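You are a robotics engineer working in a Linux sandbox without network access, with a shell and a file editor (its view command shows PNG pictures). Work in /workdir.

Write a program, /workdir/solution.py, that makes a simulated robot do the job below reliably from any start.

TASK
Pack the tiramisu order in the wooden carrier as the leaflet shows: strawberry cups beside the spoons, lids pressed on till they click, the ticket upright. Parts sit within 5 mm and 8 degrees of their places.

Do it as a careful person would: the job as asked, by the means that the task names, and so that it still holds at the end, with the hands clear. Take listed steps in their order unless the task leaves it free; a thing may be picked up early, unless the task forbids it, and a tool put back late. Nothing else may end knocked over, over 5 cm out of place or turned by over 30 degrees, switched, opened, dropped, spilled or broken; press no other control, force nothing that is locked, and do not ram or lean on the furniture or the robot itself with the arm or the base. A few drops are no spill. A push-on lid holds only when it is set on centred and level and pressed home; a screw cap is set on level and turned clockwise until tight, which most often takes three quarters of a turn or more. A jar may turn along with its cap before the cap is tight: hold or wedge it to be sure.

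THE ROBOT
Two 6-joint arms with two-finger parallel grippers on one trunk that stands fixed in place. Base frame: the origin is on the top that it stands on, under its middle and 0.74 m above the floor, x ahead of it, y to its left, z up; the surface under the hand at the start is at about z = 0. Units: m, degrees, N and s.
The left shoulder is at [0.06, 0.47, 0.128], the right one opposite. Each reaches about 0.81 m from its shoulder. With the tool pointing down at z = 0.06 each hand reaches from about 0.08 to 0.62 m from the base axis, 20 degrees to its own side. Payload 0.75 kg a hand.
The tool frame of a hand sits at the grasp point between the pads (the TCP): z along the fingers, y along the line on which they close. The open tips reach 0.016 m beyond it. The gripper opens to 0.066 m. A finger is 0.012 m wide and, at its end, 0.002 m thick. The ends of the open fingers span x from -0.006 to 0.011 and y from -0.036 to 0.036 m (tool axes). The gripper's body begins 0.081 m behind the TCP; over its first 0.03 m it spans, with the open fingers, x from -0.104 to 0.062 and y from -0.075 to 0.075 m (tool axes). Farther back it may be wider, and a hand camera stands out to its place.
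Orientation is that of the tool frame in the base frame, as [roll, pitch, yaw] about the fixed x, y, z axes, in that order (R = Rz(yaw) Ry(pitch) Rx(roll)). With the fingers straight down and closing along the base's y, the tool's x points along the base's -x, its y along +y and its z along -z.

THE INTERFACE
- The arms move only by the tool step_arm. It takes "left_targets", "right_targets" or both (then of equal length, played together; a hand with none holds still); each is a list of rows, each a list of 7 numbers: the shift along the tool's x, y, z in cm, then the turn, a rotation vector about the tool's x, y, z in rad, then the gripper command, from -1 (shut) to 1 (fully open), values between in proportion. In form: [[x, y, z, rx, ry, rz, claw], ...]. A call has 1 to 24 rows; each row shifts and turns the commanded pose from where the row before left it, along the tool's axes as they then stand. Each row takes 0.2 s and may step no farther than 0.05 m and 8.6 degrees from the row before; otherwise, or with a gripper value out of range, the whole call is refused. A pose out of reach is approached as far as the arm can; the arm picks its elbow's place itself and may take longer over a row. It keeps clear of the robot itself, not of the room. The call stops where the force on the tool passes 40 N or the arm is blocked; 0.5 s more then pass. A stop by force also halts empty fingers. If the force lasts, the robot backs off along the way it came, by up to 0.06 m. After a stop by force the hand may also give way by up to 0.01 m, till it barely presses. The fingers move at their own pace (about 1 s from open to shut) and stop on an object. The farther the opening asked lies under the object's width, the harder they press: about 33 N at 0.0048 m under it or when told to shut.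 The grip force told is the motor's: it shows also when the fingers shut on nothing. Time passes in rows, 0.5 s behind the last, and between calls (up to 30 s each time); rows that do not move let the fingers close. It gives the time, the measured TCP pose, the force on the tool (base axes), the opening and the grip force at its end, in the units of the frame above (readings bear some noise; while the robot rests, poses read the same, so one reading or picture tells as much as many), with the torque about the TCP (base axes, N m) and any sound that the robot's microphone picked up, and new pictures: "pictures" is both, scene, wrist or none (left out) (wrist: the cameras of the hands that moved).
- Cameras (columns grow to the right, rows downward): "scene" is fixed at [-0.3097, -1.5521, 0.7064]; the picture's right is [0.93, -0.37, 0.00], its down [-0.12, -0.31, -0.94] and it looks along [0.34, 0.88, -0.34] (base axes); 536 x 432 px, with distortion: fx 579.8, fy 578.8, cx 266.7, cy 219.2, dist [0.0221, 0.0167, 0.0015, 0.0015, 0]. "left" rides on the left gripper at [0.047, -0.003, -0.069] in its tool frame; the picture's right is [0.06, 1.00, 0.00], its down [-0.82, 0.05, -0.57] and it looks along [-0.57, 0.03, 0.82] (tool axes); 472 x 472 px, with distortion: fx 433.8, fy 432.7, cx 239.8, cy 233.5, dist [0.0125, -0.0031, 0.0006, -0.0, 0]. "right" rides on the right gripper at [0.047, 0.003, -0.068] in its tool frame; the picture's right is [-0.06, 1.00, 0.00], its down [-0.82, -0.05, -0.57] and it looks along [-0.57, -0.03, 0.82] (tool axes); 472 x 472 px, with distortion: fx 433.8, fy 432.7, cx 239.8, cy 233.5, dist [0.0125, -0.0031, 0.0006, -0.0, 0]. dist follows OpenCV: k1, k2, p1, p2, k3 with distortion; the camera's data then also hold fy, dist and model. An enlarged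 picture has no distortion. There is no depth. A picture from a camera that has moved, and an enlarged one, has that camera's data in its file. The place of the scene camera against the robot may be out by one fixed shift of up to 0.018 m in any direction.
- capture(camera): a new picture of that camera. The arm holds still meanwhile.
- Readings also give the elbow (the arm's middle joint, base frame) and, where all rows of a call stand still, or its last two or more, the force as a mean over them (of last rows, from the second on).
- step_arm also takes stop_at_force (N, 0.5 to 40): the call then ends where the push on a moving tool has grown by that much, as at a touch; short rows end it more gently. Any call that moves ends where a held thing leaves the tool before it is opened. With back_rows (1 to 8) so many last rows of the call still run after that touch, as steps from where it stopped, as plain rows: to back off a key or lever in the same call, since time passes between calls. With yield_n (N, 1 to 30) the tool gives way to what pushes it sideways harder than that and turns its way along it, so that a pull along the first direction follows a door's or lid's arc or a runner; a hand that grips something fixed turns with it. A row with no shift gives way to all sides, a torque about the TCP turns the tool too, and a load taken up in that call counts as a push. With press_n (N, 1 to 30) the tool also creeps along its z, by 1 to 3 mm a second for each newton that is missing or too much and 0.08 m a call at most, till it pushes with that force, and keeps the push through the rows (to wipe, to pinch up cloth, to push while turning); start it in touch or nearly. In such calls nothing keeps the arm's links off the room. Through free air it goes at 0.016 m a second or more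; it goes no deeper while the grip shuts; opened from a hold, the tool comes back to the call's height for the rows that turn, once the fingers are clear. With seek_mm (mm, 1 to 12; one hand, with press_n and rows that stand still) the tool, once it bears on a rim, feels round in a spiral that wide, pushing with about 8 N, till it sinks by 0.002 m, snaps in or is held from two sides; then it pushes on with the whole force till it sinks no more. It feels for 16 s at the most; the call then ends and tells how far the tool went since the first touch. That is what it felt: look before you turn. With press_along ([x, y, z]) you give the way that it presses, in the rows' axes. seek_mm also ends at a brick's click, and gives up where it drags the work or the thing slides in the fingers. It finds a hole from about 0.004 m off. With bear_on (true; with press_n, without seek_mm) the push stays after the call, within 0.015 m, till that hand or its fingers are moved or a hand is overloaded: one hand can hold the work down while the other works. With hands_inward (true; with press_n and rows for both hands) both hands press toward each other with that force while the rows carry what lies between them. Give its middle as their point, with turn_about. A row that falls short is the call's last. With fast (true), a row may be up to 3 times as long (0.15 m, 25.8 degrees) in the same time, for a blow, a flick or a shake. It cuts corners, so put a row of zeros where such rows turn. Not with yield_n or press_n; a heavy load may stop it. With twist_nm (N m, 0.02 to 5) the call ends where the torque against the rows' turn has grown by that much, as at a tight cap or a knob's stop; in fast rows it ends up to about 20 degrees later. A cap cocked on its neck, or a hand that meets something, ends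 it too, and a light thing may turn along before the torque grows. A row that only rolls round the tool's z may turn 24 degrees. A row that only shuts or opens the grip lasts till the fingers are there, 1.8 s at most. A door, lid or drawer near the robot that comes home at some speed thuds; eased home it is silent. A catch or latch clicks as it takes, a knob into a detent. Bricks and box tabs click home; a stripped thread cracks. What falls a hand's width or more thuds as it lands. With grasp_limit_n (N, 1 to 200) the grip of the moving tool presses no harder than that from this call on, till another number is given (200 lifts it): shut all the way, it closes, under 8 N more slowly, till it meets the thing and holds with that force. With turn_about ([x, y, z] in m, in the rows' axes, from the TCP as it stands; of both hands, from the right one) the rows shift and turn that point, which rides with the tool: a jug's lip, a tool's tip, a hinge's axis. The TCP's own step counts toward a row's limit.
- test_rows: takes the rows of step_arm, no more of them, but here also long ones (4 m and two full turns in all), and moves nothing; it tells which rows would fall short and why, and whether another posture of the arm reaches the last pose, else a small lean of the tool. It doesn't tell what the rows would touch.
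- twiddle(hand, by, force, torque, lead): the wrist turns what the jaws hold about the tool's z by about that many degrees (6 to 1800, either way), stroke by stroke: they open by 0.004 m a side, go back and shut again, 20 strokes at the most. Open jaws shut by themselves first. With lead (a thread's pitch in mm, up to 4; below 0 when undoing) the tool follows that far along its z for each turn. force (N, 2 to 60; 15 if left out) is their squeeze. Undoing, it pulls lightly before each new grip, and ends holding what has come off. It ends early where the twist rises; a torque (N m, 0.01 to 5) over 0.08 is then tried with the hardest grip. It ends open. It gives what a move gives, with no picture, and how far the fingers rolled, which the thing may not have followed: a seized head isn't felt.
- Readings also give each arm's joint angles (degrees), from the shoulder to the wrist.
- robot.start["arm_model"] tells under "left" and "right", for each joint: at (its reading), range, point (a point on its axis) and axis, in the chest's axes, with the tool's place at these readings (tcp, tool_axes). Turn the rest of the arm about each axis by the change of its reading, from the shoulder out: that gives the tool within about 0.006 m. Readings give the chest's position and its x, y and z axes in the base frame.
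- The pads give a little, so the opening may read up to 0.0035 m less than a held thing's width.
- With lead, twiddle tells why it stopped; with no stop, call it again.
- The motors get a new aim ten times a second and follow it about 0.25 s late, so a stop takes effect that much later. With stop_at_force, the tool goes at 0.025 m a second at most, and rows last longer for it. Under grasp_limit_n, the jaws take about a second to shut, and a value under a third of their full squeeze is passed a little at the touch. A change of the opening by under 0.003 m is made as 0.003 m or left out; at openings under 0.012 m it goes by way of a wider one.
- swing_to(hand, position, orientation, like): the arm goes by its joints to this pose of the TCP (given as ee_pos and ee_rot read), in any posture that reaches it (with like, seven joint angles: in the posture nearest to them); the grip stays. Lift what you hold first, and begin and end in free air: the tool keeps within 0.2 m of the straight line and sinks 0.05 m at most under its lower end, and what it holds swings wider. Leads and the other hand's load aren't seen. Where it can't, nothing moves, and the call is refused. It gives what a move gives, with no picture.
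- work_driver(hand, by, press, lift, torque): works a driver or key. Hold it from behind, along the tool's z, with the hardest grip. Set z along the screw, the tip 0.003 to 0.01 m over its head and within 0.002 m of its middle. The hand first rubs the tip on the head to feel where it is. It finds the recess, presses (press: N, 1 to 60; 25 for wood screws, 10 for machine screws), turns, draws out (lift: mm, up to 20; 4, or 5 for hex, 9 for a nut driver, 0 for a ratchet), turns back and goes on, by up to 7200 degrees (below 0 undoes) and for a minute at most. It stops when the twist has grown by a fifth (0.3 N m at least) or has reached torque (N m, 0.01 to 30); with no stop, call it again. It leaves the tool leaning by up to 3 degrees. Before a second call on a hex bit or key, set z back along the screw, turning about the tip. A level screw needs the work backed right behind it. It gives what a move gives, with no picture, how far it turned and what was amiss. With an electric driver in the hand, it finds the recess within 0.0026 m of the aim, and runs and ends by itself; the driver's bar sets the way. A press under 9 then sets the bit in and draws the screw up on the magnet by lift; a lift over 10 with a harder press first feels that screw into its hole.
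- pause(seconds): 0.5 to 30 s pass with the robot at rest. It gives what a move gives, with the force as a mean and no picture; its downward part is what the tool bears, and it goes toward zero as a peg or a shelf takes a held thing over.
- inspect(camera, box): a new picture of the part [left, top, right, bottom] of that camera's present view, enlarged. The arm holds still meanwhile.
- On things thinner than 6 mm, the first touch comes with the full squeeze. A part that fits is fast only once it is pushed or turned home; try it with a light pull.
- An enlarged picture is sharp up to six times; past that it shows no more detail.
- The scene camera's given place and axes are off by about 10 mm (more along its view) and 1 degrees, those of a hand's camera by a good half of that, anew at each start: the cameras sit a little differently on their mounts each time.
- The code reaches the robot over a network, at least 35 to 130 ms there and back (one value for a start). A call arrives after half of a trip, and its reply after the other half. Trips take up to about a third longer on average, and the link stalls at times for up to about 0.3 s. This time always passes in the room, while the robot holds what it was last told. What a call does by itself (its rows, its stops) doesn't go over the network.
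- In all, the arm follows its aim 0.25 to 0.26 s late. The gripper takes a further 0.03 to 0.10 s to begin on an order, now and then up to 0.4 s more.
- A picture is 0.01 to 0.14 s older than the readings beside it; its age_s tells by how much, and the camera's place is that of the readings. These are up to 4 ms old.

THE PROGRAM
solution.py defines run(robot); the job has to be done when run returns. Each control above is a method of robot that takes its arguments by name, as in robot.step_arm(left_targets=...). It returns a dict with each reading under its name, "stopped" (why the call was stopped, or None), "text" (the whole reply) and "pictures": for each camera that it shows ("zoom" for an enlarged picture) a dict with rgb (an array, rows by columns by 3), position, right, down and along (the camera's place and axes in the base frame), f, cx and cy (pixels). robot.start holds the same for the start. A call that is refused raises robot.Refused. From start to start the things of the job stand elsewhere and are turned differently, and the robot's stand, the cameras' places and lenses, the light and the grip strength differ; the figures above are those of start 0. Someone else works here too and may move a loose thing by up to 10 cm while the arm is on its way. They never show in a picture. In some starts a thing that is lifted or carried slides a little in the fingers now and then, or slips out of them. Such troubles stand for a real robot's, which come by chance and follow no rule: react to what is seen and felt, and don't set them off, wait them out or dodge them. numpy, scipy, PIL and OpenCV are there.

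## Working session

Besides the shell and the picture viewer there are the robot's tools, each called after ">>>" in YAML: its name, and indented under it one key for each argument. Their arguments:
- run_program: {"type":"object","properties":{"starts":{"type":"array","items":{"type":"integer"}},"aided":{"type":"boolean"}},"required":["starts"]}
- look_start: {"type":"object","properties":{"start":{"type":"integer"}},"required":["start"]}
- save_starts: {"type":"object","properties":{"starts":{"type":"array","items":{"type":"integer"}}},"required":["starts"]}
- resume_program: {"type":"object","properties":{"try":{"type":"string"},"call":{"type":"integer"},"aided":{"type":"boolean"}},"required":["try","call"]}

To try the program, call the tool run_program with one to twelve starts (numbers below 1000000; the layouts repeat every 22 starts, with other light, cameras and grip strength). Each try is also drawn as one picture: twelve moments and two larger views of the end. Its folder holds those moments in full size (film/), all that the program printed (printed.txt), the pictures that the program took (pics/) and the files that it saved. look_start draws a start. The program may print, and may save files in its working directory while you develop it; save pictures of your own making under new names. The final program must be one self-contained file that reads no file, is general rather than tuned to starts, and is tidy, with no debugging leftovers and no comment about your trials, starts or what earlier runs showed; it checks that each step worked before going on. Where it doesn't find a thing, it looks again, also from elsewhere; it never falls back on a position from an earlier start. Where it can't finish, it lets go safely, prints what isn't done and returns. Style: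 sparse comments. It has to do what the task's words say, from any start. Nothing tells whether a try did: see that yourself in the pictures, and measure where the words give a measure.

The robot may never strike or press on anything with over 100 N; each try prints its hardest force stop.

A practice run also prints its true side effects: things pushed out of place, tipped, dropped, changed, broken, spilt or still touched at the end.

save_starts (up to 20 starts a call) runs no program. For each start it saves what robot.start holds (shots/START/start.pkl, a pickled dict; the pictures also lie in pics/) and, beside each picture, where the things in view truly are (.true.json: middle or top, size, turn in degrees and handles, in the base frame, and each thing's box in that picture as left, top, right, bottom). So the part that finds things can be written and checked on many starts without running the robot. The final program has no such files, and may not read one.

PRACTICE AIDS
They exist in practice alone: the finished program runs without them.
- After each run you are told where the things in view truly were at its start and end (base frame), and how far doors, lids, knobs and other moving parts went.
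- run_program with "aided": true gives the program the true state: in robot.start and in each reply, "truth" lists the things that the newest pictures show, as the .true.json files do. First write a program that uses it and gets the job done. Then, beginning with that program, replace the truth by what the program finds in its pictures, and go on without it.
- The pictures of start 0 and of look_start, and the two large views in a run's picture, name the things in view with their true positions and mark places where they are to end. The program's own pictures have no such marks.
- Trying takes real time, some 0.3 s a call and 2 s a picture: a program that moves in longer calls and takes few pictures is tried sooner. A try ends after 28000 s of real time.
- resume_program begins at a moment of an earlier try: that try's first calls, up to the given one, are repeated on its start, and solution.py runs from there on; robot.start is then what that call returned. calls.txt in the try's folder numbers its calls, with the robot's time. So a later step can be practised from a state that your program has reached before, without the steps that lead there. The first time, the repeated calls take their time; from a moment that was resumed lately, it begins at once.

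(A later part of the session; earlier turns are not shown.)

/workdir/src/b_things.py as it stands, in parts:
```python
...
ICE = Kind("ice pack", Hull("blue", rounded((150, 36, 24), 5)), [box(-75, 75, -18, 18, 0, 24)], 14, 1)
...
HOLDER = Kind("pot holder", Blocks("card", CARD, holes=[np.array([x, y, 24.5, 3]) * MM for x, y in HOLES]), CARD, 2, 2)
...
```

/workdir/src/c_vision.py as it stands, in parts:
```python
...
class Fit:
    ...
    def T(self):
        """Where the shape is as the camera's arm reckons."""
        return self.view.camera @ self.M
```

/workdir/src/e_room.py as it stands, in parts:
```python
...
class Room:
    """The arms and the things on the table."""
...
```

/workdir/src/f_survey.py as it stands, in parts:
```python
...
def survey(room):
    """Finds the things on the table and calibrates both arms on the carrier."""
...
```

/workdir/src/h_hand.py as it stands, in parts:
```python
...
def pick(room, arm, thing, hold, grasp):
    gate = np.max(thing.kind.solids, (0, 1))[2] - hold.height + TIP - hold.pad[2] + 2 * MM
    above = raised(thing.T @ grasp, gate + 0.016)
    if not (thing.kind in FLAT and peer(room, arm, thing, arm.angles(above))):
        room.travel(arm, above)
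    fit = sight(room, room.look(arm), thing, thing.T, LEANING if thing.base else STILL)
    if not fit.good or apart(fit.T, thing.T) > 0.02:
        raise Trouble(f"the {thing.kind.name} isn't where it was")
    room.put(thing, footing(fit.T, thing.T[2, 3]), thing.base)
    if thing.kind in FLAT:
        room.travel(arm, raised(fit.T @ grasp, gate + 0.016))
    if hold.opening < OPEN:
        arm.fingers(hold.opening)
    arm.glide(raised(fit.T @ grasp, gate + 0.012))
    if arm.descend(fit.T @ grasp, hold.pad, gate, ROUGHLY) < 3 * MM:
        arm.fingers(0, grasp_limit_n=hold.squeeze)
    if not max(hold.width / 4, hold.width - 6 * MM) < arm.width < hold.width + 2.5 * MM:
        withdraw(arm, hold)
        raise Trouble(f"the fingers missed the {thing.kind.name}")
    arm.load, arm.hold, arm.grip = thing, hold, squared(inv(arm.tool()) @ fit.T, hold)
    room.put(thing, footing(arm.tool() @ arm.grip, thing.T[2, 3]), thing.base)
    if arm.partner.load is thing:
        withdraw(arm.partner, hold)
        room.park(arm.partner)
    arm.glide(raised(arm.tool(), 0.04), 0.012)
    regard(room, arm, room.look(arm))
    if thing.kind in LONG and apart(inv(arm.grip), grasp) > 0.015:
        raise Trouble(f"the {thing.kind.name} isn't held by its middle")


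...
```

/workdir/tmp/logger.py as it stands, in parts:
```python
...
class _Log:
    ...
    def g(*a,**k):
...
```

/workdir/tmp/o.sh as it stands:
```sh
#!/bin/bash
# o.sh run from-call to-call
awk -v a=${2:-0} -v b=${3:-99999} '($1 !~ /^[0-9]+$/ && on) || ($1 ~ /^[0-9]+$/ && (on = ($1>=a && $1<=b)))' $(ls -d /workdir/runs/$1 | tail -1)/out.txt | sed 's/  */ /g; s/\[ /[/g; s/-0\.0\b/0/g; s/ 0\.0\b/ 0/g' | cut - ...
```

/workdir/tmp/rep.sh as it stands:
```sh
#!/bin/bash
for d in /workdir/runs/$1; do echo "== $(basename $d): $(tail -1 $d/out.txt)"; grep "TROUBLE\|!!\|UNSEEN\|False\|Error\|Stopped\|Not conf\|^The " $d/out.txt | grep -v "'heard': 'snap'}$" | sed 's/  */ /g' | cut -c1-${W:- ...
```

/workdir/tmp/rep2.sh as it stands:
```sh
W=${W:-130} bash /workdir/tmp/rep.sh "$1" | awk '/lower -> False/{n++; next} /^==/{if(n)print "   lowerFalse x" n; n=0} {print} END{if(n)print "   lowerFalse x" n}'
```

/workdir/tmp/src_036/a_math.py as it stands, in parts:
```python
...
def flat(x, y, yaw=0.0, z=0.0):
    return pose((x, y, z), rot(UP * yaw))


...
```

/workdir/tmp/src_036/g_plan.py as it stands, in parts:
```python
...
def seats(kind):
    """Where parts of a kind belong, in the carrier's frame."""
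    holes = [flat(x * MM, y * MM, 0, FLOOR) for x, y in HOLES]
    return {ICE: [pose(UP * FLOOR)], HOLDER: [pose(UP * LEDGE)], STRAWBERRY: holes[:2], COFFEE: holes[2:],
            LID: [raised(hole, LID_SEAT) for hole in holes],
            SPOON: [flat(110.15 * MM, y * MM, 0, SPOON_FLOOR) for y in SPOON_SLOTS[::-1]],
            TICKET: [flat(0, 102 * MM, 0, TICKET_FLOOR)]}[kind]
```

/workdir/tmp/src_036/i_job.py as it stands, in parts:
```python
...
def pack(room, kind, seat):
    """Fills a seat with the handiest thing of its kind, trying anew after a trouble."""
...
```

>>> run_program:
  starts: [83,86,79,84]
  aided: true

```text
start 83: the program ran to its end; ended at 290 s after 167 calls; force stops 0; side effects: none; picture: runs/039_start83/film.png
truly, at the start (base frame, m): wooden dessert carrier middle [0.411, -0.024, 0.02], turned -94.0 degrees; ice pack middle [0.255, 0.421, 0.012], turned 89.0 degrees; card pot holder middle [0.227, 0.228, 0.029], turned -176.0 degrees; coffee tiramisu cup middle [0.224, -0.178, 0.03], turned 129.0 degrees; strawberry tiramisu cup middle [0.242, -0.302, 0.03], turned 100.0 degrees; coffee tiramisu cup middle [0.362, -0.227, 0.03], turned 48.0 degrees; strawberry tiramisu cup middle [0.338, -0.334, 0.03], turned 41.0 degrees; wooden dessert spoon middle [0.502, 0.365, 0.053], turned -90.0 degrees; wooden dessert spoon middle [0.502, 0.325, 0.053], turned -90.0 degrees; wooden dessert spoon middle [0.497, 0.285, 0.053], turned -90.0 degrees; wooden dessert spoon middle [0.503, 0.245, 0.053], turned -90.0 degrees; order ticket middle [0.502, 0.165, 0.049], turned -90.0 degrees; domed lid middle [0.155, -0.271, 0.008], turned -99.0 degrees; domed lid middle [0.209, -0.432, 0.008], turned -71.0 degrees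; domed lid middle [0.449, -0.216, 0.008], turned -107.0 degrees; domed lid middle [0.434, -0.369, 0.008], turned -124.0 degrees
truly, at the end (base frame, m): wooden dessert carrier middle [0.411, -0.024, 0.02], turned -94.0 degrees; ice pack middle [0.405, -0.014, 0.017], turned -94.0 degrees; card pot holder middle [0.405, -0.014, 0.06], turned -94.0 degrees; coffee tiramisu cup middle [0.224, -0.178, 0.03], turned 129.0 degrees; strawberry tiramisu cup middle [0.242, -0.302, 0.03], turned 100.0 degrees; coffee tiramisu cup middle [0.362, -0.227, 0.03], turned 48.0 degrees; strawberry tiramisu cup middle [0.338, -0.334, 0.03], turned 41.0 degrees; wooden dessert spoon middle [0.502, 0.365, 0.053], turned -90.0 degrees; wooden dessert spoon middle [0.502, 0.325, 0.053], turned -90.0 degrees; wooden dessert spoon middle [0.497, 0.285, 0.053], turned -90.0 degrees; wooden dessert spoon middle [0.503, 0.245, 0.053], turned -90.0 degrees; order ticket middle [0.502, 0.165, 0.049], turned -90.0 degrees; domed lid middle [0.155, -0.271, 0.008], turned -99.0 degrees; domed lid middle [0.209, -0.432, 0.008], turned -71.0 degrees; domed lid middle [0.449, -0.216, 0.008], turned -107.0 degrees; domed lid middle [0.434, -0.369, 0.008], turned -124.0 degrees

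start 86: the program ran to its end; ended at 405 s after 283 calls; force stops 0; side effects: none; picture: runs/039_start86/film.png
truly, at the start (base frame, m): wooden dessert carrier middle [0.26, -0.026, 0.02], turned -93.0 degrees; ice pack middle [0.262, 0.482, 0.012], turned -151.0 degrees; card pot holder middle [0.262, 0.243, 0.029], turned -116.0 degrees; coffee tiramisu cup middle [0.043, -0.136, 0.03], turned -123.0 degrees; coffee tiramisu cup middle [0.312, -0.194, 0.03], turned -12.0 degrees; strawberry tiramisu cup middle [0.19, -0.201, 0.03], turned 121.0 degrees; wooden dessert spoon middle [0.452, 0.415, 0.053], turned -90.0 degrees; wooden dessert spoon middle [0.452, 0.375, 0.053], turned -90.0 degrees; wooden dessert spoon middle [0.447, 0.335, 0.053], turned -90.0 degrees; wooden dessert spoon middle [0.453, 0.295, 0.053], turned -90.0 degrees; order ticket middle [0.452, 0.215, 0.049], turned -90.0 degrees; domed lid middle [0.274, -0.341, 0.008], turned -175.0 degrees; domed lid middle [0.38, -0.454, 0.008], turned 85.0 degrees; domed lid middle [0.401, -0.243, 0.008], turned -128.0 degrees; domed lid middle [0.49, -0.372, 0.008], turned -79.0 degrees; leaflet middle [0.568, -0.067, 0.133], turned -86.0 degrees
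truly, at the end (base frame, m): wooden dessert carrier middle [0.259, -0.026, 0.02], turned -92.0 degrees; card pot holder middle [0.251, -0.014, 0.06], turned -92.0 degrees; coffee tiramisu cup middle [0.043, -0.136, 0.03], turned -123.0 degrees; coffee tiramisu cup middle [0.312, -0.194, 0.03], turned -12.0 degrees; strawberry tiramisu cup middle [0.19, -0.201, 0.03], turned 121.0 degrees; wooden dessert spoon middle [0.452, 0.415, 0.053], turned -90.0 degrees; wooden dessert spoon middle [0.452, 0.375, 0.053], turned -90.0 degrees; wooden dessert spoon middle [0.447, 0.335, 0.053], turned -90.0 degrees; wooden dessert spoon middle [0.453, 0.295, 0.053], turned -90.0 degrees; order ticket middle [0.452, 0.215, 0.049], turned -90.0 degrees; domed lid middle [0.274, -0.341, 0.008], turned -175.0 degrees; domed lid middle [0.38, -0.454, 0.008], turned 85.0 degrees; domed lid middle [0.401, -0.243, 0.008], turned -128.0 degrees; domed lid middle [0.49, -0.372, 0.008], turned -79.0 degrees; leaflet middle [0.568, -0.067, 0.133], turned -86.0 degrees

start 79: the program ran to its end; ended at 299 s after 200 calls; force stops 0; side effects: none; picture: runs/039_start79/film.png
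truly, at the start (base frame, m): wooden dessert carrier middle [0.395, 0.071, 0.02], turned -74.0 degrees; ice pack middle [0.318, 0.546, 0.012], turned -143.0 degrees; card pot holder middle [0.257, 0.345, 0.029], turned 64.0 degrees; coffee tiramisu cup middle [0.155, -0.049, 0.03], turned 12.0 degrees; strawberry tiramisu cup middle [0.268, -0.137, 0.03], turned -47.0 degrees; coffee tiramisu cup middle [0.366, -0.158, 0.03], turned -10.0 degrees; strawberry tiramisu cup middle [0.298, -0.233, 0.03], turned -86.0 degrees; wooden dessert spoon middle [0.502, 0.465, 0.053], turned -90.0 degrees; wooden dessert spoon middle [0.502, 0.425, 0.053], turned -90.0 degrees; wooden dessert spoon middle [0.497, 0.385, 0.053], turned -90.0 degrees; wooden dessert spoon middle [0.502, 0.345, 0.053], turned -90.0 degrees; order ticket middle [0.501, 0.265, 0.049], turned -90.0 degrees; domed lid middle [0.13, -0.335, 0.008], turned 103.0 degrees; domed lid middle [0.326, -0.367, 0.008], turned 117.0 degrees; domed lid middle [0.463, -0.169, 0.008], turned -76.0 degrees; domed lid middle [0.488, -0.306, 0.008], turned 78.0 degrees
truly, at the end (base frame, m): wooden dessert carrier middle [0.398, 0.065, 0.02], turned -74.0 degrees; card pot holder middle [0.389, 0.072, 0.06], turned -74.0 degrees; strawberry tiramisu cup middle [0.268, -0.137, 0.03], turned -47.0 degrees; coffee tiramisu cup middle [0.366, -0.158, 0.03], turned -10.0 degrees; strawberry tiramisu cup middle [0.298, -0.233, 0.03], turned -86.0 degrees; wooden dessert spoon middle [0.502, 0.465, 0.053], turned -90.0 degrees; wooden dessert spoon middle [0.502, 0.425, 0.053], turned -90.0 degrees; wooden dessert spoon middle [0.497, 0.385, 0.053], turned -90.0 degrees; wooden dessert spoon middle [0.502, 0.345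, 0.053], turned -90.0 degrees; order ticket middle [0.501, 0.265, 0.049], turned -90.0 degrees; domed lid middle [0.13, -0.335, 0.008], turned 103.0 degrees; domed lid middle [0.326, -0.367, 0.008], turned 117.0 degrees; domed lid middle [0.463, -0.169, 0.008], turned -76.0 degrees; domed lid middle [0.488, -0.306, 0.008], turned 78.0 degrees; leaflet middle [0.639, -0.02, 0.133], turned -90.0 degrees; bread tray middle [0.255, -0.81, 0.015], turned -90.0 degrees

start 84: the program ran to its end; ended at 309 s after 170 calls; force stops 0; side effects: none; picture: runs/039_start84/film.png
truly, at the start (base frame, m): wooden dessert carrier middle [0.313, -0.028, 0.02], turned -88.0 degrees; ice pack middle [0.299, 0.442, 0.012], turned -137.0 degrees; card pot holder middle [0.152, 0.224, 0.029], turned -21.0 degrees; coffee tiramisu cup middle [0.243, -0.256, 0.03], turned 180.0 degrees; strawberry tiramisu cup middle [0.093, -0.324, 0.03], turned 66.0 degrees; coffee tiramisu cup middle [0.356, -0.21, 0.03], turned 179.0 degrees; strawberry tiramisu cup middle [0.34, -0.283, 0.03], turned 15.0 degrees; wooden dessert spoon middle [0.503, 0.365, 0.053], turned -90.0 degrees; wooden dessert spoon middle [0.503, 0.325, 0.053], turned -90.0 degrees; wooden dessert spoon middle [0.497, 0.285, 0.053], turned -90.0 degrees; wooden dessert spoon middle [0.503, 0.245, 0.053], turned -90.0 degrees; order ticket middle [0.502, 0.165, 0.049], turned -90.0 degrees; domed lid middle [0.236, -0.452, 0.008], turned -157.0 degrees; domed lid middle [0.435, -0.506, 0.008], turned 39.0 degrees; domed lid middle [0.458, -0.249, 0.008], turned -89.0 degrees; domed lid middle [0.411, -0.378, 0.008], turned 59.0 degrees
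truly, at the end (base frame, m): wooden dessert carrier middle [0.313, -0.028, 0.02], turned -88.0 degrees; card pot holder middle [0.305, -0.019, 0.06], turned -88.0 degrees; coffee tiramisu cup middle [0.243, -0.256, 0.03], turned 180.0 degrees; strawberry tiramisu cup middle [0.093, -0.324, 0.03], turned 66.0 degrees; strawberry tiramisu cup middle [0.34, -0.283, 0.03], turned 15.0 degrees; wooden dessert spoon middle [0.503, 0.365, 0.053], turned -90.0 degrees; wooden dessert spoon middle [0.503, 0.325, 0.053], turned -90.0 degrees; wooden dessert spoon middle [0.497, 0.285, 0.053], turned -90.0 degrees; wooden dessert spoon middle [0.503, 0.245, 0.053], turned -90.0 degrees; order ticket middle [0.502, 0.165, 0.049], turned -90.0 degrees; domed lid middle [0.236, -0.452, 0.008], turned -157.0 degrees; domed lid middle [0.435, -0.506, 0.008], turned 39.0 degrees; leaflet middle [0.637, -0.111, 0.133], turned -91.0 degrees
```

```bash
cd /workdir && bash tmp/rep2.sh '039_*'; W=220 bash tmp/o.sh 039_start86 100 300 | grep -v "carrie OK" | head -80
```

```text
== 039_start79:  200   299 end, real 293 s
 52 104 pick TROUBLE the ice pack isn't where it was
 58 119 pick TROUBLE the ice pack isn't where it was
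 108 188 pick TROUBLE the pot holder isn't where it was
 114 200 pick TROUBLE the pot holder isn't where it was
   lowerFalse x2
== 039_start83:  167   290 end, real 261 s
 51 102 pick TROUBLE the ice pack isn't where it was
 59 120 pick TROUBLE the ice pack isn't where it was
 113 204 pick TROUBLE the pot holder isn't where it was
 121 224 pick TROUBLE the pot holder isn't where it was
== 039_start84:  170   309 end, real 277 s
 52 107 pick TROUBLE the ice pack isn't where it was
 60 126 pick TROUBLE the ice pack isn't where it was
 114 211 pick TROUBLE the pot holder isn't where it was
 122 232 pick TROUBLE the pot holder isn't where it was
== 039_start86:  283   405 end, real 387 s
 52 111 pick TROUBLE the ice pack isn't where it was
 61 132 pick TROUBLE the ice pack isn't where it was
 172 264 pick TROUBLE the pot holder isn't where it was
 180 285 pick TROUBLE the pot holder isn't where it was
   lowerFalse x5
 104 192 descend gate 8: 48.1/2.5 40.0/1.7 32.5/0.3 25.2/1.0 16.9/0.4 12.7/0.6 10.7/0.8 11.0/0.5 8.5/0.5 7.9/1.3 5.7/0.8 3.8/0.6 3.7/1.0!3 3.3/1.6!4 [0.4 0.2 -0.1]
 106 192 fit#243 l ice pa OK 0.91/0.91 52 [-1.0 0.2 0.6 0.1 2.6 0.1] tru [-5.0 4.7 -0.2] y180 t3
 106 192 fit#244 l carrie BAD 0.00/0.00 0 [0.0 0.1 -0.1 0 0 0] tru [-5.7 3.0 -0.1] y1 t0
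 106 192 fit#245 r ice pa OK 0.82/0.82 55 [-0.7 0.2 0.5 0.2 0.1 0] tru [-6.1 4.1 0.5] y180 t3
 107 194 lower -> False
 109 194 fit#247 l ice pa OK 0.93/0.93 53 [-0.3 -0.1 0.6 -0.1 1.3 0] tru [-5.3 4.2 0.8] y180 t1
 109 194 fit#248 l carrie BAD 0.00/0.00 0 [0.0 -0.1 0 0 0 0] tru [-6.1 2.9 0] y-0 t0
 109 194 fit#249 r ice pa OK 0.88/0.88 57 [1.0 -0.1 -0.1 -0.1 0 -0.1] tru [-5.4 5.2 0.9] y180 t1
 121 207 descend gate 8: 20.9/1.2!-5 21.4/1.1 16.7/2.0 13.3/0.6 10.3/1.2 10.3/0.6 8.7/0.3 8.5/0.7 8.0/1.8 5.3/1.3 3.8/0.4!3 3.8/1.0!4 [0.4 0.1 0.1]
 123 207 fit#251 l ice pa OK 0.84/0.84 48 [-0.9 0.1 -0.3 -0.1 2.2 0] tru [-5.7 4.0 -0.4] y179 t3
 123 207 fit#252 l carrie BAD 0.00/0.00 0 [0.0 0 -0.1 0 0 0] tru [-6.1 3.0 -0.1] y-0 t0
 123 207 fit#253 r ice pa OK 0.78/0.78 50 [-0.6 0 0.7 0.3 0.2 0.1] tru [-5.8 3.5 0.5] y180 t3
 124 209 lower -> False
 126 209 fit#255 l ice pa OK 0.89/0.89 50 [-0.2 -0.1 0.7 0 1.2 0.1] tru [-5.0 4.2 0.6] y180 t1
 126 209 fit#256 l carrie BAD 0.00/0.00 0 [0 0.1 0 0 0 0] tru [-6.0 3.0 0] y-0 t0
 126 209 fit#257 r ice pa OK 0.90/0.90 56 [0.6 0.4 0.4 0.1 0.1 -0.1] tru [-5.5 5.8 1.2] y180 t1
 138 221 descend gate 8: 15.0/0.6!-5 17.7/1.8 17.6/1.4 14.5/0.3 11.3/1.1 9.7/1.6 10.8/0.5 9.2/0.8 8.7/0.7 6.5/0.7 3.9/0.8 4.2/1.4!3 4.3/2.1!5 [0.5 0.1 -0.1]
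 140 221 fit#259 l ice pa OK 0.95/0.96 52 [-0.9 0 -0.2 0 2.3 -0.1] tru [-5.8 4.2 -0.2] y180 t3
 140 221 fit#260 l carrie BAD 0.00/0.00 0 [0.0 0.1 0 0 0 0] tru [-6.1 3.0 0] y-0 t0
 140 221 fit#261 r ice pa OK 0.80/0.80 48 [-0.6 0.1 0.6 0.2 0.1 0.1] tru [-6.0 3.7 0.7] y180 t3
 141 223 lower -> False
 147 229 fit#264 l ice pa OK 0.96/0.96 53 [-0.1 0.1 -0.5 0 0.1 -0.1] tru [-5.3 4.6 -1.2] y-180 t1
 147 229 fit#265 l carrie BAD 1.00/1.00 8 [-0.7 0 0.4 0 0.1 0] tru [-6.0 3.4 0.4] y-0 t0
 147 229 fit#266 r ice pa OK 0.99/0.99 76 [-1.4 -0.2 0.4 -0.3 0.2 0.1] tru [-5.3 3.2 -0.6] y-180 t1
 158 241 descend gate 8: 57.2/4.0 49.9/0.8 41.3/0.1 33.5/0.4 25.7/0.4 18.9/0.9 12.9/0.7 10.0/0.9 6.0/1.2 4.4/0.6 1.8/0.5 0.6/0.6 [-0.3 0 0.1]
 160 241 fit#268 l ice pa OK 0.91/0.91 50 [0.3 0.1 0.2 0 -0.2 -0.1] tru [-5.2 4.7 -0.4] y179 t0
 160 241 fit#269 l carrie BAD 0.00/0.00 0 [0.0 0 0.1 0 0 0] tru [-6.1 2.8 0.1] y-0 t0
 160 241 fit#270 r ice pa OK 0.77/0.78 60 [-1.1 -0.2 -0.2 -0.4 0.3 0] tru [-5.1 3.7 -0.2] y180 t0
 160 241 lower -> True
 163 245 check ice pack
 167 253 fit#272 r ice pa OK 0.58/0.70 56 [-0.2 -0.1 0.1 0 0 -0.2] tru [-5.7 2.9 0.3] y-179 t0
 167 253 pack pot holder 
 167 253 search pot holder
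 170 260 fit#273 l pot ho OK 1.00/1.00 188 [0.4 0.2 -0.4 0 0.1 0.1] tru [-4.5 2.4 -0.4] y-180 t0
 170 260 search -> True
 170 260 pick left pot holder tilt 0 w4
 172 264 fit#274 l pot ho OK 1.00/1.00 99 [29.5 0.9 0 -0.1 0 -0.1] tru [-5.5 2.3 0] y-180 t0
 172 264 pick TROUBLE the pot holder isn't where it was
 172 264 recover 
 172 264 search carrier
 175 273 search -> True
 175 273 search pot holder
 178 280 fit#276 l pot ho OK 1.00/1.00 181 [30.0 0.1 -0.3 0 0 0] tru [-4.6 2.4 -0.3] y-180 t0
 178 280 search -> True
 178 280 pick left pot holder tilt 0 w4
 180 285 fit#277 l pot ho OK 0.97/0.97 117 [0.9 0.8 -0.3 -0.1 0.2 0] tru [-4.9 3.6 -0.3] y-180 t0
 180 285 pick TROUBLE the pot holder isn't where it was
 180 285 recover 
 180 285 search carrier
 183 293 search -> True
 183 293 search pot holder
 186 300 fit#279 l pot ho OK 1.00/1.00 187 [-0.2 0.1 -0.5 0 0.1 -0.1] tru [-4.7 2.3 -0.5] y-180 t0
 186 300 search -> True
 186 300 pick left pot holder tilt 16 w4
 188 304 fit#280 l pot ho OK 0.97/0.97 115 [0.3 0.9 0.2 -0.1 0 0.1] tru [-5.5 2.9 0.2] y-180 t0
 201 318 descend gate 24: 35.3/1.4!-4 30.7/0.6 28.0/0.8 25.9/0.1 23.6/0.9 20.6/1.5 18.4/1.1 16.1/0.9 12.1/0.2 6.2/0.9 1.0/0.9 -1.3/0.8 [0 -0.1 -0.3]
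 202 320 shut 2.9 F 20.5
 204 322 fit#281 l pot ho OK 0.99/0.99 80 [-12.2 -0.1 -0.1 -0.2 0.2 0.3] tru [-5.7 2.9 0.3] y180 t1
 210 331 fit#286 l pot ho OK 0.91/0.93 75 [0 0.2 -0.1 0.2 0 0.1] tru [-5.9 2.7 0.8] y180 t0
 210 331 fit#287 l carrie BAD 0.00/0.00 0 [0.0 0 0 0 0 0] tru [-6.3 2.7 0] y-0 t0
 210 331 fit#288 r pot ho OK 0.79/0.79 181 [-0.7 -0.2 -0.3 0.1 0 0] tru [-5.8 1.9 0.9] y180 t0
 230 352 descend gate 9: 26.5/2.7 19.9/0.4 13.0/0.7 11.7/0.8 11.6/1.5 11.7/0.6 11.0/1.5 10.9/1.0 11.0/0.9 10.9/1.2 11.2/0.8 11.4/0.7 11.7/0.8 11.9/0.6 9.7/1.6 8.9/1.3 7.5/0.3 6.4/0.2 5.1/0.5 4.8/0.5!3 4.7/0.5!5 [0.3 -0.1
 232 352 fit#290 l pot ho OK 0.77/0.77 61 [0.7 1.7 0.6 2.1 1.0 0.3] tru [-6.0 3.8 1.6] y-180 t3
 232 352 fit#291 l carrie BAD 1.00/1.00 19 [0.3 -0.2 0.2 0 -0.1 0] tru [-5.3 2.4 0.2] y-0 t0
 232 352 fit#292 r pot ho OK 0.96/0.96 224 [-1.6 0.3 -0.3 0.8 -1.2 -0.3] tru [-5.6 1.8 1.0] y180 t3
 233 354 lower -> False
 235 354 fit#294 l pot ho OK 0.90/0.90 73 [0.4 -1.4 0.2 -1.9 0.4 -0.3] tru [-5.8 3.4 1.0] y179 t2
 235 354 fit#295 l carrie BAD 0.00/0.00 0 [0.0 0 0 0 0 0] tru [-5.0 2.7 0] y-0 t0
 235 354 fit#296 r pot ho OK 0.94/0.94 220 [-1.7 -0.7 -0.8 -0.2 -0.5 0.2] tru [-5.2 1.5 0.2] y180 t2
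 251 370 descend gate 9: 17.2/2.0!-4 21.1/2.0 16.4/0.6 14.4/0.6 10.6/0.8 13.1/1.0 13.0/1.7 12.2/0.7 12.8/0.9 13.0/0.6 12.0/1.6 11.5/0.5 7.8/1.0 7.2/0.4 6.8/0.7 5.0/1.0!3 5.0/0.9!5 [0.0 0.1 -0.2]
 252 372 lower -> False
 254 372 fit#298 l pot ho OK 0.91/0.92 80 [1.4 -0.6 -0.8 -0.7 -2.7 0.3] tru [-5.4 3.2 0.9] y180 t3
 254 372 fit#300 r pot ho OK 0.85/0.85 200 [-0.9 0 -0.1 0.1 0.1 0] tru [-5.5 2.5 0.2] y180 t3
 274 393 descend gate 9: 23.2/1.2 19.7/0.6 16.4/0.9 13.1/1.1 12.6/0.8 11.1/1.0 11.9/0.8 11.9/0.3 11.4/1.0 10.5/1.7 11.0/1.0 12.2/1.6 12.3/1.5 11.8/0.2 11.3/0.6 10.9/0.1 9.1/0.2 6.6/0.5 3.6/0.5 0.1/0.9 [0.2 0 0]
 276 393 fit#302 l pot ho OK 0.97/0.99 70 [0.3 -0.1 0.1 -0.1 -0.2 0.1] tru [-5.4 2.7 0.8] y180 t0
 276 393 fit#304 r pot ho OK 0.74/0.75 175 [-0.6 -0.2 -0.1 0.1 -0.1 -0.1] tru [-4.9 2.4 0.5] y180 t0
 276 393 lower -> True
 279 397 check pot holder
 283 405 fit#306 r pot ho OK 0.91/0.91 150 [1.5 1.4 0.2 0 -0.1 0] tru [-5.3 3.0 0.1] y180 t0
 283 405 end, real 387 s
```

```bash
cd /workdir && sed -i 's/apart(inv(arm.grip), grasp) > 0.015/apart(inv(arm.grip), grasp) > 0.008/' src/h_hand.py && cat > tmp/t_slide.py <<'E'
_pick0=pick; _cnt={}
def pick(room,arm,thing,hold,grasp):
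    k=thing.kind; _cnt[k]=_cnt.get(k,0)+1; g=globals(); s0=g['sight']; sg=1 if room.carrier.T[1,3]>0.03 else -1
    by={1:0.045 if k is ICE else -0.03, 2:-0.025, 3:0.012}.get(_cnt[k])
    if by:
        def s(*a,**kw):
            g['sight']=s0; f=s0(*a,**kw); f.M=f.M@flat(sg*by,0); thing.T=thing.T@flat(sg*by,0); return f
        g['sight']=s
    return _pick0(room,arm,thing,hold,grasp)
def run(robot):
    room=Room(robot); survey(room)
    for k in ICE,HOLDER: pack(room,k,seats(k)[0])
E
python3 build.py tmp/t_slide.py tmp/logger.py
```

```text
(no output)
```

>>> run_program:
  starts: [83,86,78,85]
  aided: true

```text
start 83: the program ran to its end; ended at 487 s after 325 calls; force stops 0; side effects: none; picture: runs/040_start83/film.png
truly, at the start (base frame, m): wooden dessert carrier middle [0.411, -0.024, 0.02], turned -94.0 degrees; ice pack middle [0.255, 0.421, 0.012], turned 89.0 degrees; card pot holder middle [0.227, 0.228, 0.029], turned -176.0 degrees; coffee tiramisu cup middle [0.224, -0.178, 0.03], turned 129.0 degrees; strawberry tiramisu cup middle [0.242, -0.302, 0.03], turned 100.0 degrees; coffee tiramisu cup middle [0.362, -0.227, 0.03], turned 48.0 degrees; strawberry tiramisu cup middle [0.338, -0.334, 0.03], turned 41.0 degrees; wooden dessert spoon middle [0.502, 0.365, 0.053], turned -90.0 degrees; wooden dessert spoon middle [0.502, 0.325, 0.053], turned -90.0 degrees; wooden dessert spoon middle [0.497, 0.285, 0.053], turned -90.0 degrees; wooden dessert spoon middle [0.503, 0.245, 0.053], turned -90.0 degrees; order ticket middle [0.502, 0.165, 0.049], turned -90.0 degrees; domed lid middle [0.155, -0.271, 0.008], turned -99.0 degrees; domed lid middle [0.209, -0.432, 0.008], turned -71.0 degrees; domed lid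 middle [0.449, -0.216, 0.008], turned -107.0 degrees; domed lid middle [0.434, -0.369, 0.008], turned -124.0 degrees
truly, at the end (base frame, m): wooden dessert carrier middle [0.411, -0.025, 0.02], turned -94.0 degrees; ice pack middle [0.405, -0.014, 0.017], turned 86.0 degrees; card pot holder middle [0.404, -0.015, 0.06], turned -94.0 degrees; coffee tiramisu cup middle [0.224, -0.178, 0.03], turned 129.0 degrees; strawberry tiramisu cup middle [0.242, -0.302, 0.03], turned 100.0 degrees; coffee tiramisu cup middle [0.362, -0.227, 0.03], turned 48.0 degrees; strawberry tiramisu cup middle [0.338, -0.334, 0.03], turned 41.0 degrees; wooden dessert spoon middle [0.502, 0.365, 0.053], turned -90.0 degrees; wooden dessert spoon middle [0.502, 0.325, 0.053], turned -90.0 degrees; wooden dessert spoon middle [0.497, 0.285, 0.053], turned -90.0 degrees; wooden dessert spoon middle [0.503, 0.245, 0.053], turned -90.0 degrees; order ticket middle [0.502, 0.165, 0.049], turned -90.0 degrees; domed lid middle [0.155, -0.271, 0.008], turned -99.0 degrees; domed lid middle [0.209, -0.432, 0.008], turned -71.0 degrees; domed lid middle [0.449, -0.216, 0.008], turned -107.0 degrees; domed lid middle [0.434, -0.369, 0.008], turned -124.0 degrees

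start 86: the program ran to its end; ended at 124 s after 66 calls; force stops 0; side effects: ice pack is still touched; picture: runs/040_start86/film.png
truly, at the start (base frame, m): wooden dessert carrier middle [0.26, -0.026, 0.02], turned -93.0 degrees; ice pack middle [0.262, 0.482, 0.012], turned -151.0 degrees; card pot holder middle [0.262, 0.243, 0.029], turned -116.0 degrees; coffee tiramisu cup middle [0.043, -0.136, 0.03], turned -123.0 degrees; coffee tiramisu cup middle [0.312, -0.194, 0.03], turned -12.0 degrees; strawberry tiramisu cup middle [0.19, -0.201, 0.03], turned 121.0 degrees; wooden dessert spoon middle [0.452, 0.415, 0.053], turned -90.0 degrees; wooden dessert spoon middle [0.452, 0.375, 0.053], turned -90.0 degrees; wooden dessert spoon middle [0.447, 0.335, 0.053], turned -90.0 degrees; wooden dessert spoon middle [0.453, 0.295, 0.053], turned -90.0 degrees; order ticket middle [0.452, 0.215, 0.049], turned -90.0 degrees; domed lid middle [0.274, -0.341, 0.008], turned -175.0 degrees; domed lid middle [0.38, -0.454, 0.008], turned 85.0 degrees; domed lid middle [0.401, -0.243, 0.008], turned -128.0 degrees; domed lid middle [0.49, -0.372, 0.008], turned -79.0 degrees; leaflet middle [0.568, -0.067, 0.133], turned -86.0 degrees
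truly, at the end (base frame, m): wooden dessert carrier middle [0.26, -0.026, 0.02], turned -93.0 degrees; ice pack middle [0.256, 0.482, 0.047], turned -151.0 degrees; card pot holder middle [0.262, 0.243, 0.029], turned -116.0 degrees; coffee tiramisu cup middle [0.043, -0.136, 0.03], turned -123.0 degrees; strawberry tiramisu cup middle [0.145, -0.294, 0.03], turned -60.0 degrees; coffee tiramisu cup middle [0.312, -0.194, 0.03], turned -12.0 degrees; strawberry tiramisu cup middle [0.19, -0.201, 0.03], turned 121.0 degrees; wooden dessert spoon middle [0.452, 0.415, 0.053], turned -90.0 degrees; wooden dessert spoon middle [0.452, 0.375, 0.053], turned -90.0 degrees; wooden dessert spoon middle [0.447, 0.335, 0.053], turned -90.0 degrees; wooden dessert spoon middle [0.453, 0.295, 0.053], turned -90.0 degrees; order ticket middle [0.452, 0.215, 0.049], turned -90.0 degrees; domed lid middle [0.274, -0.341, 0.008], turned -175.0 degrees; domed lid middle [0.38, -0.454, 0.008], turned 85.0 degrees; domed lid middle [0.401, -0.243, 0.008], turned -128.0 degrees; domed lid middle [0.49, -0.372, 0.008], turned -79.0 degrees
ow(self.route(arm, goal))[1]:
                                                                        ~~~~~~~~~~^^^^^^^^^^^
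  File "solution.py", line 1030, in route
    raise Blocked(f"something is where the {arm.hand} hand should go")
<run_path>.Blocked: something is where the left hand should go

start 78: the program ran to its end; ended at 200 s after 127 calls; force stops 0; side effects: ice pack is still touched; picture: runs/040_start78/film.png
truly, at the start (base frame, m): wooden dessert carrier middle [0.308, 0.069, 0.02], turned -98.0 degrees; ice pack middle [0.393, 0.576, 0.012], turned 10.0 degrees; card pot holder middle [0.291, 0.362, 0.029], turned -95.0 degrees; coffee tiramisu cup middle [0.11, -0.005, 0.03], turned 3.0 degrees; coffee tiramisu cup middle [0.476, -0.049, 0.03], turned -150.0 degrees; strawberry tiramisu cup middle [0.273, -0.267, 0.03], turned 6.0 degrees; wooden dessert spoon middle [0.503, 0.465, 0.053], turned -90.0 degrees; wooden dessert spoon middle [0.503, 0.425, 0.053], turned -90.0 degrees; wooden dessert spoon middle [0.497, 0.385, 0.053], turned -90.0 degrees; wooden dessert spoon middle [0.503, 0.345, 0.053], turned -90.0 degrees; order ticket middle [0.502, 0.265, 0.049], turned -90.0 degrees; domed lid middle [0.198, -0.424, 0.008], turned -161.0 degrees; domed lid middle [0.407, -0.374, 0.008], turned -81.0 degrees; domed lid middle [0.435, -0.183, 0.008], turned -82.0 degrees; domed lid middle [0.499, -0.292, 0.008], turned -82.0 degrees; leaflet middle [0.639, -0.02, 0.133], turned -90.0 degrees
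truly, at the end (base frame, m): wooden dessert carrier middle [0.308, 0.069, 0.02], turned -98.0 degrees; ice pack middle [0.299, 0.055, 0.042], turned -98.0 degrees; card pot holder middle [0.291, 0.362, 0.029], turned -95.0 degrees; coffee tiramisu cup middle [0.11, -0.005, 0.03], turned 3.0 degrees; strawberry tiramisu cup middle [0.236, -0.111, 0.03], turned -73.0 degrees; coffee tiramisu cup middle [0.476, -0.049, 0.03], turned -150.0 degrees; wooden dessert spoon middle [0.503, 0.465, 0.053], turned -90.0 degrees; wooden dessert spoon middle [0.503, 0.425, 0.053], turned -90.0 degrees; wooden dessert spoon middle [0.497, 0.385, 0.053], turned -90.0 degrees; wooden dessert spoon middle [0.503, 0.345, 0.053], turned -90.0 degrees; order ticket middle [0.502, 0.265, 0.049], turned -90.0 degrees; domed lid middle [0.198, -0.424, 0.008], turned -161.0 degrees; domed lid middle [0.435, -0.183, 0.008], turned -82.0 degrees; domed lid middle [0.499, -0.292, 0.008], turned -82.0 degrees; leaflet middle [0.639, -0.02, 0.133], turned -90.0 degrees
n put_back
    target = thing.T @ best_turn(room, arm, thing.T)
                       ~~~~~~~~~^^^^^^^^^^^^^^^^^^^^
  File "solution.py", line 1454, in best_turn
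    raise Blocked(f"the {thing.kind.name} can't be brought to its place")
<run_path>.Blocked: the ice pack can't be brought to its place

start 85: the program ran to its end; ended at 377 s after 248 calls; force stops 0; side effects: pot card is still touched; picture: runs/040_start85/film.png
truly, at the start (base frame, m): wooden dessert carrier middle [0.335, 0.094, 0.02], turned -117.0 degrees; ice pack middle [0.293, 0.548, 0.012], turned -177.0 degrees; card pot holder middle [0.259, 0.366, 0.029], turned 170.0 degrees; coffee tiramisu cup middle [0.149, -0.147, 0.03], turned -90.0 degrees; strawberry tiramisu cup middle [0.204, -0.294, 0.03], turned -164.0 degrees; coffee tiramisu cup middle [0.264, -0.107, 0.03], turned -36.0 degrees; strawberry tiramisu cup middle [0.295, -0.215, 0.03], turned 21.0 degrees; wooden dessert spoon middle [0.502, 0.465, 0.053], turned -90.0 degrees; wooden dessert spoon middle [0.502, 0.425, 0.053], turned -90.0 degrees; wooden dessert spoon middle [0.497, 0.385, 0.053], turned -90.0 degrees; wooden dessert spoon middle [0.502, 0.345, 0.053], turned -90.0 degrees; order ticket middle [0.501, 0.265, 0.049], turned -90.0 degrees; domed lid middle [0.198, -0.433, 0.008], turned -91.0 degrees; domed lid middle [0.422, -0.415, 0.008], turned 5.0 degrees; domed lid middle [0.474, -0.147, 0.008], turned 50.0 degrees; domed lid middle [0.567, -0.292, 0.008], turned -51.0 degrees
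truly, at the end (base frame, m): wooden dessert carrier middle [0.335, 0.094, 0.02], turned -117.0 degrees; ice pack middle [0.334, 0.105, 0.017], turned 63.0 degrees; card pot holder middle [0.37, 0.362, 0.066], turned 169.0 degrees; coffee tiramisu cup middle [0.149, -0.147, 0.03], turned -90.0 degrees; strawberry tiramisu cup middle [0.204, -0.294, 0.03], turned -164.0 degrees; coffee tiramisu cup middle [0.264, -0.107, 0.03], turned -36.0 degrees; strawberry tiramisu cup middle [0.295, -0.215, 0.03], turned 21.0 degrees; wooden dessert spoon middle [0.502, 0.465, 0.053], turned -90.0 degrees; wooden dessert spoon middle [0.502, 0.425, 0.053], turned -90.0 degrees; wooden dessert spoon middle [0.497, 0.385, 0.053], turned -90.0 degrees; wooden dessert spoon middle [0.502, 0.345, 0.053], turned -90.0 degrees; order ticket middle [0.501, 0.265, 0.049], turned -90.0 degrees; domed lid middle [0.198, -0.433, 0.008], turned -91.0 degrees; domed lid middle [0.422, -0.415, 0.008], turned 5.0 degrees; domed lid middle [0.474, -0.147, 0.008], turned 50.0 degrees; domed lid middle [0.567, -0.292, 0.008], turned -51.0 degrees
ow(self.route(arm, goal))[1]:
                                                                        ~~~~~~~~~~^^^^^^^^^^^
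  File "solution.py", line 1030, in route
    raise Blocked(f"something is where the {arm.hand} hand should go")
<run_path>.Blocked: something is where the left hand should go
```

```bash
cd /workdir && ls runs | tail -8 && bash tmp/rep2.sh '040_*' | head -80
```

```text
039_start79
039_start83
039_start84
039_start86
040_start78
040_start83
040_start85
040_start86
== 040_start78:  127   200 end, real 204 s
 67 122 pick TROUBLE the ice pack isn't held by its middle
 127 200 lower TROUBLE the left arm doesn't reach that far
 127 200 place TROUBLE the left arm doesn't reach that far
 127 200 put_back TROUBLE the ice pack can't be brought to its place
 127 200 recover TROUBLE the ice pack can't be brought to its place
 127 200 pack TROUBLE the ice pack can't be brought to its place
   lowerFalse x2
== 040_start83:  325   487 end, real 483 s
 66 117 pick TROUBLE the ice pack isn't held by its middle
 151 240 pick TROUBLE the pot holder isn't held by its middle
 198 310 pick TROUBLE the pot holder isn't held by its middle
 236 370 pick TROUBLE the pot holder isn't held by its middle
   lowerFalse x1
== 040_start85:  248   377 end, real 359 s
 64 118 pick TROUBLE the ice pack isn't held by its middle
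 98 172 pick TROUBLE the ice pack isn't held by its middle
 133 223 pick TROUBLE the ice pack isn't held by its middle
 211 328 pick TROUBLE the pot holder isn't held by its middle
 248 377 pick TROUBLE the pot holder isn't held by its middle
 248 377 put_back TROUBLE something is where the left hand should go
 248 377 recover TROUBLE something is where the left hand should go
 248 377 pack TROUBLE something is where the left hand should go
== 040_start86:   66   124 end, real 127 s
 66 124 pick TROUBLE the ice pack isn't held by its middle
 66 124 put_back TROUBLE something is where the left hand should go
 66 124 recover TROUBLE something is where the left hand should go
 66 124 pack TROUBLE something is where the left hand should go
```

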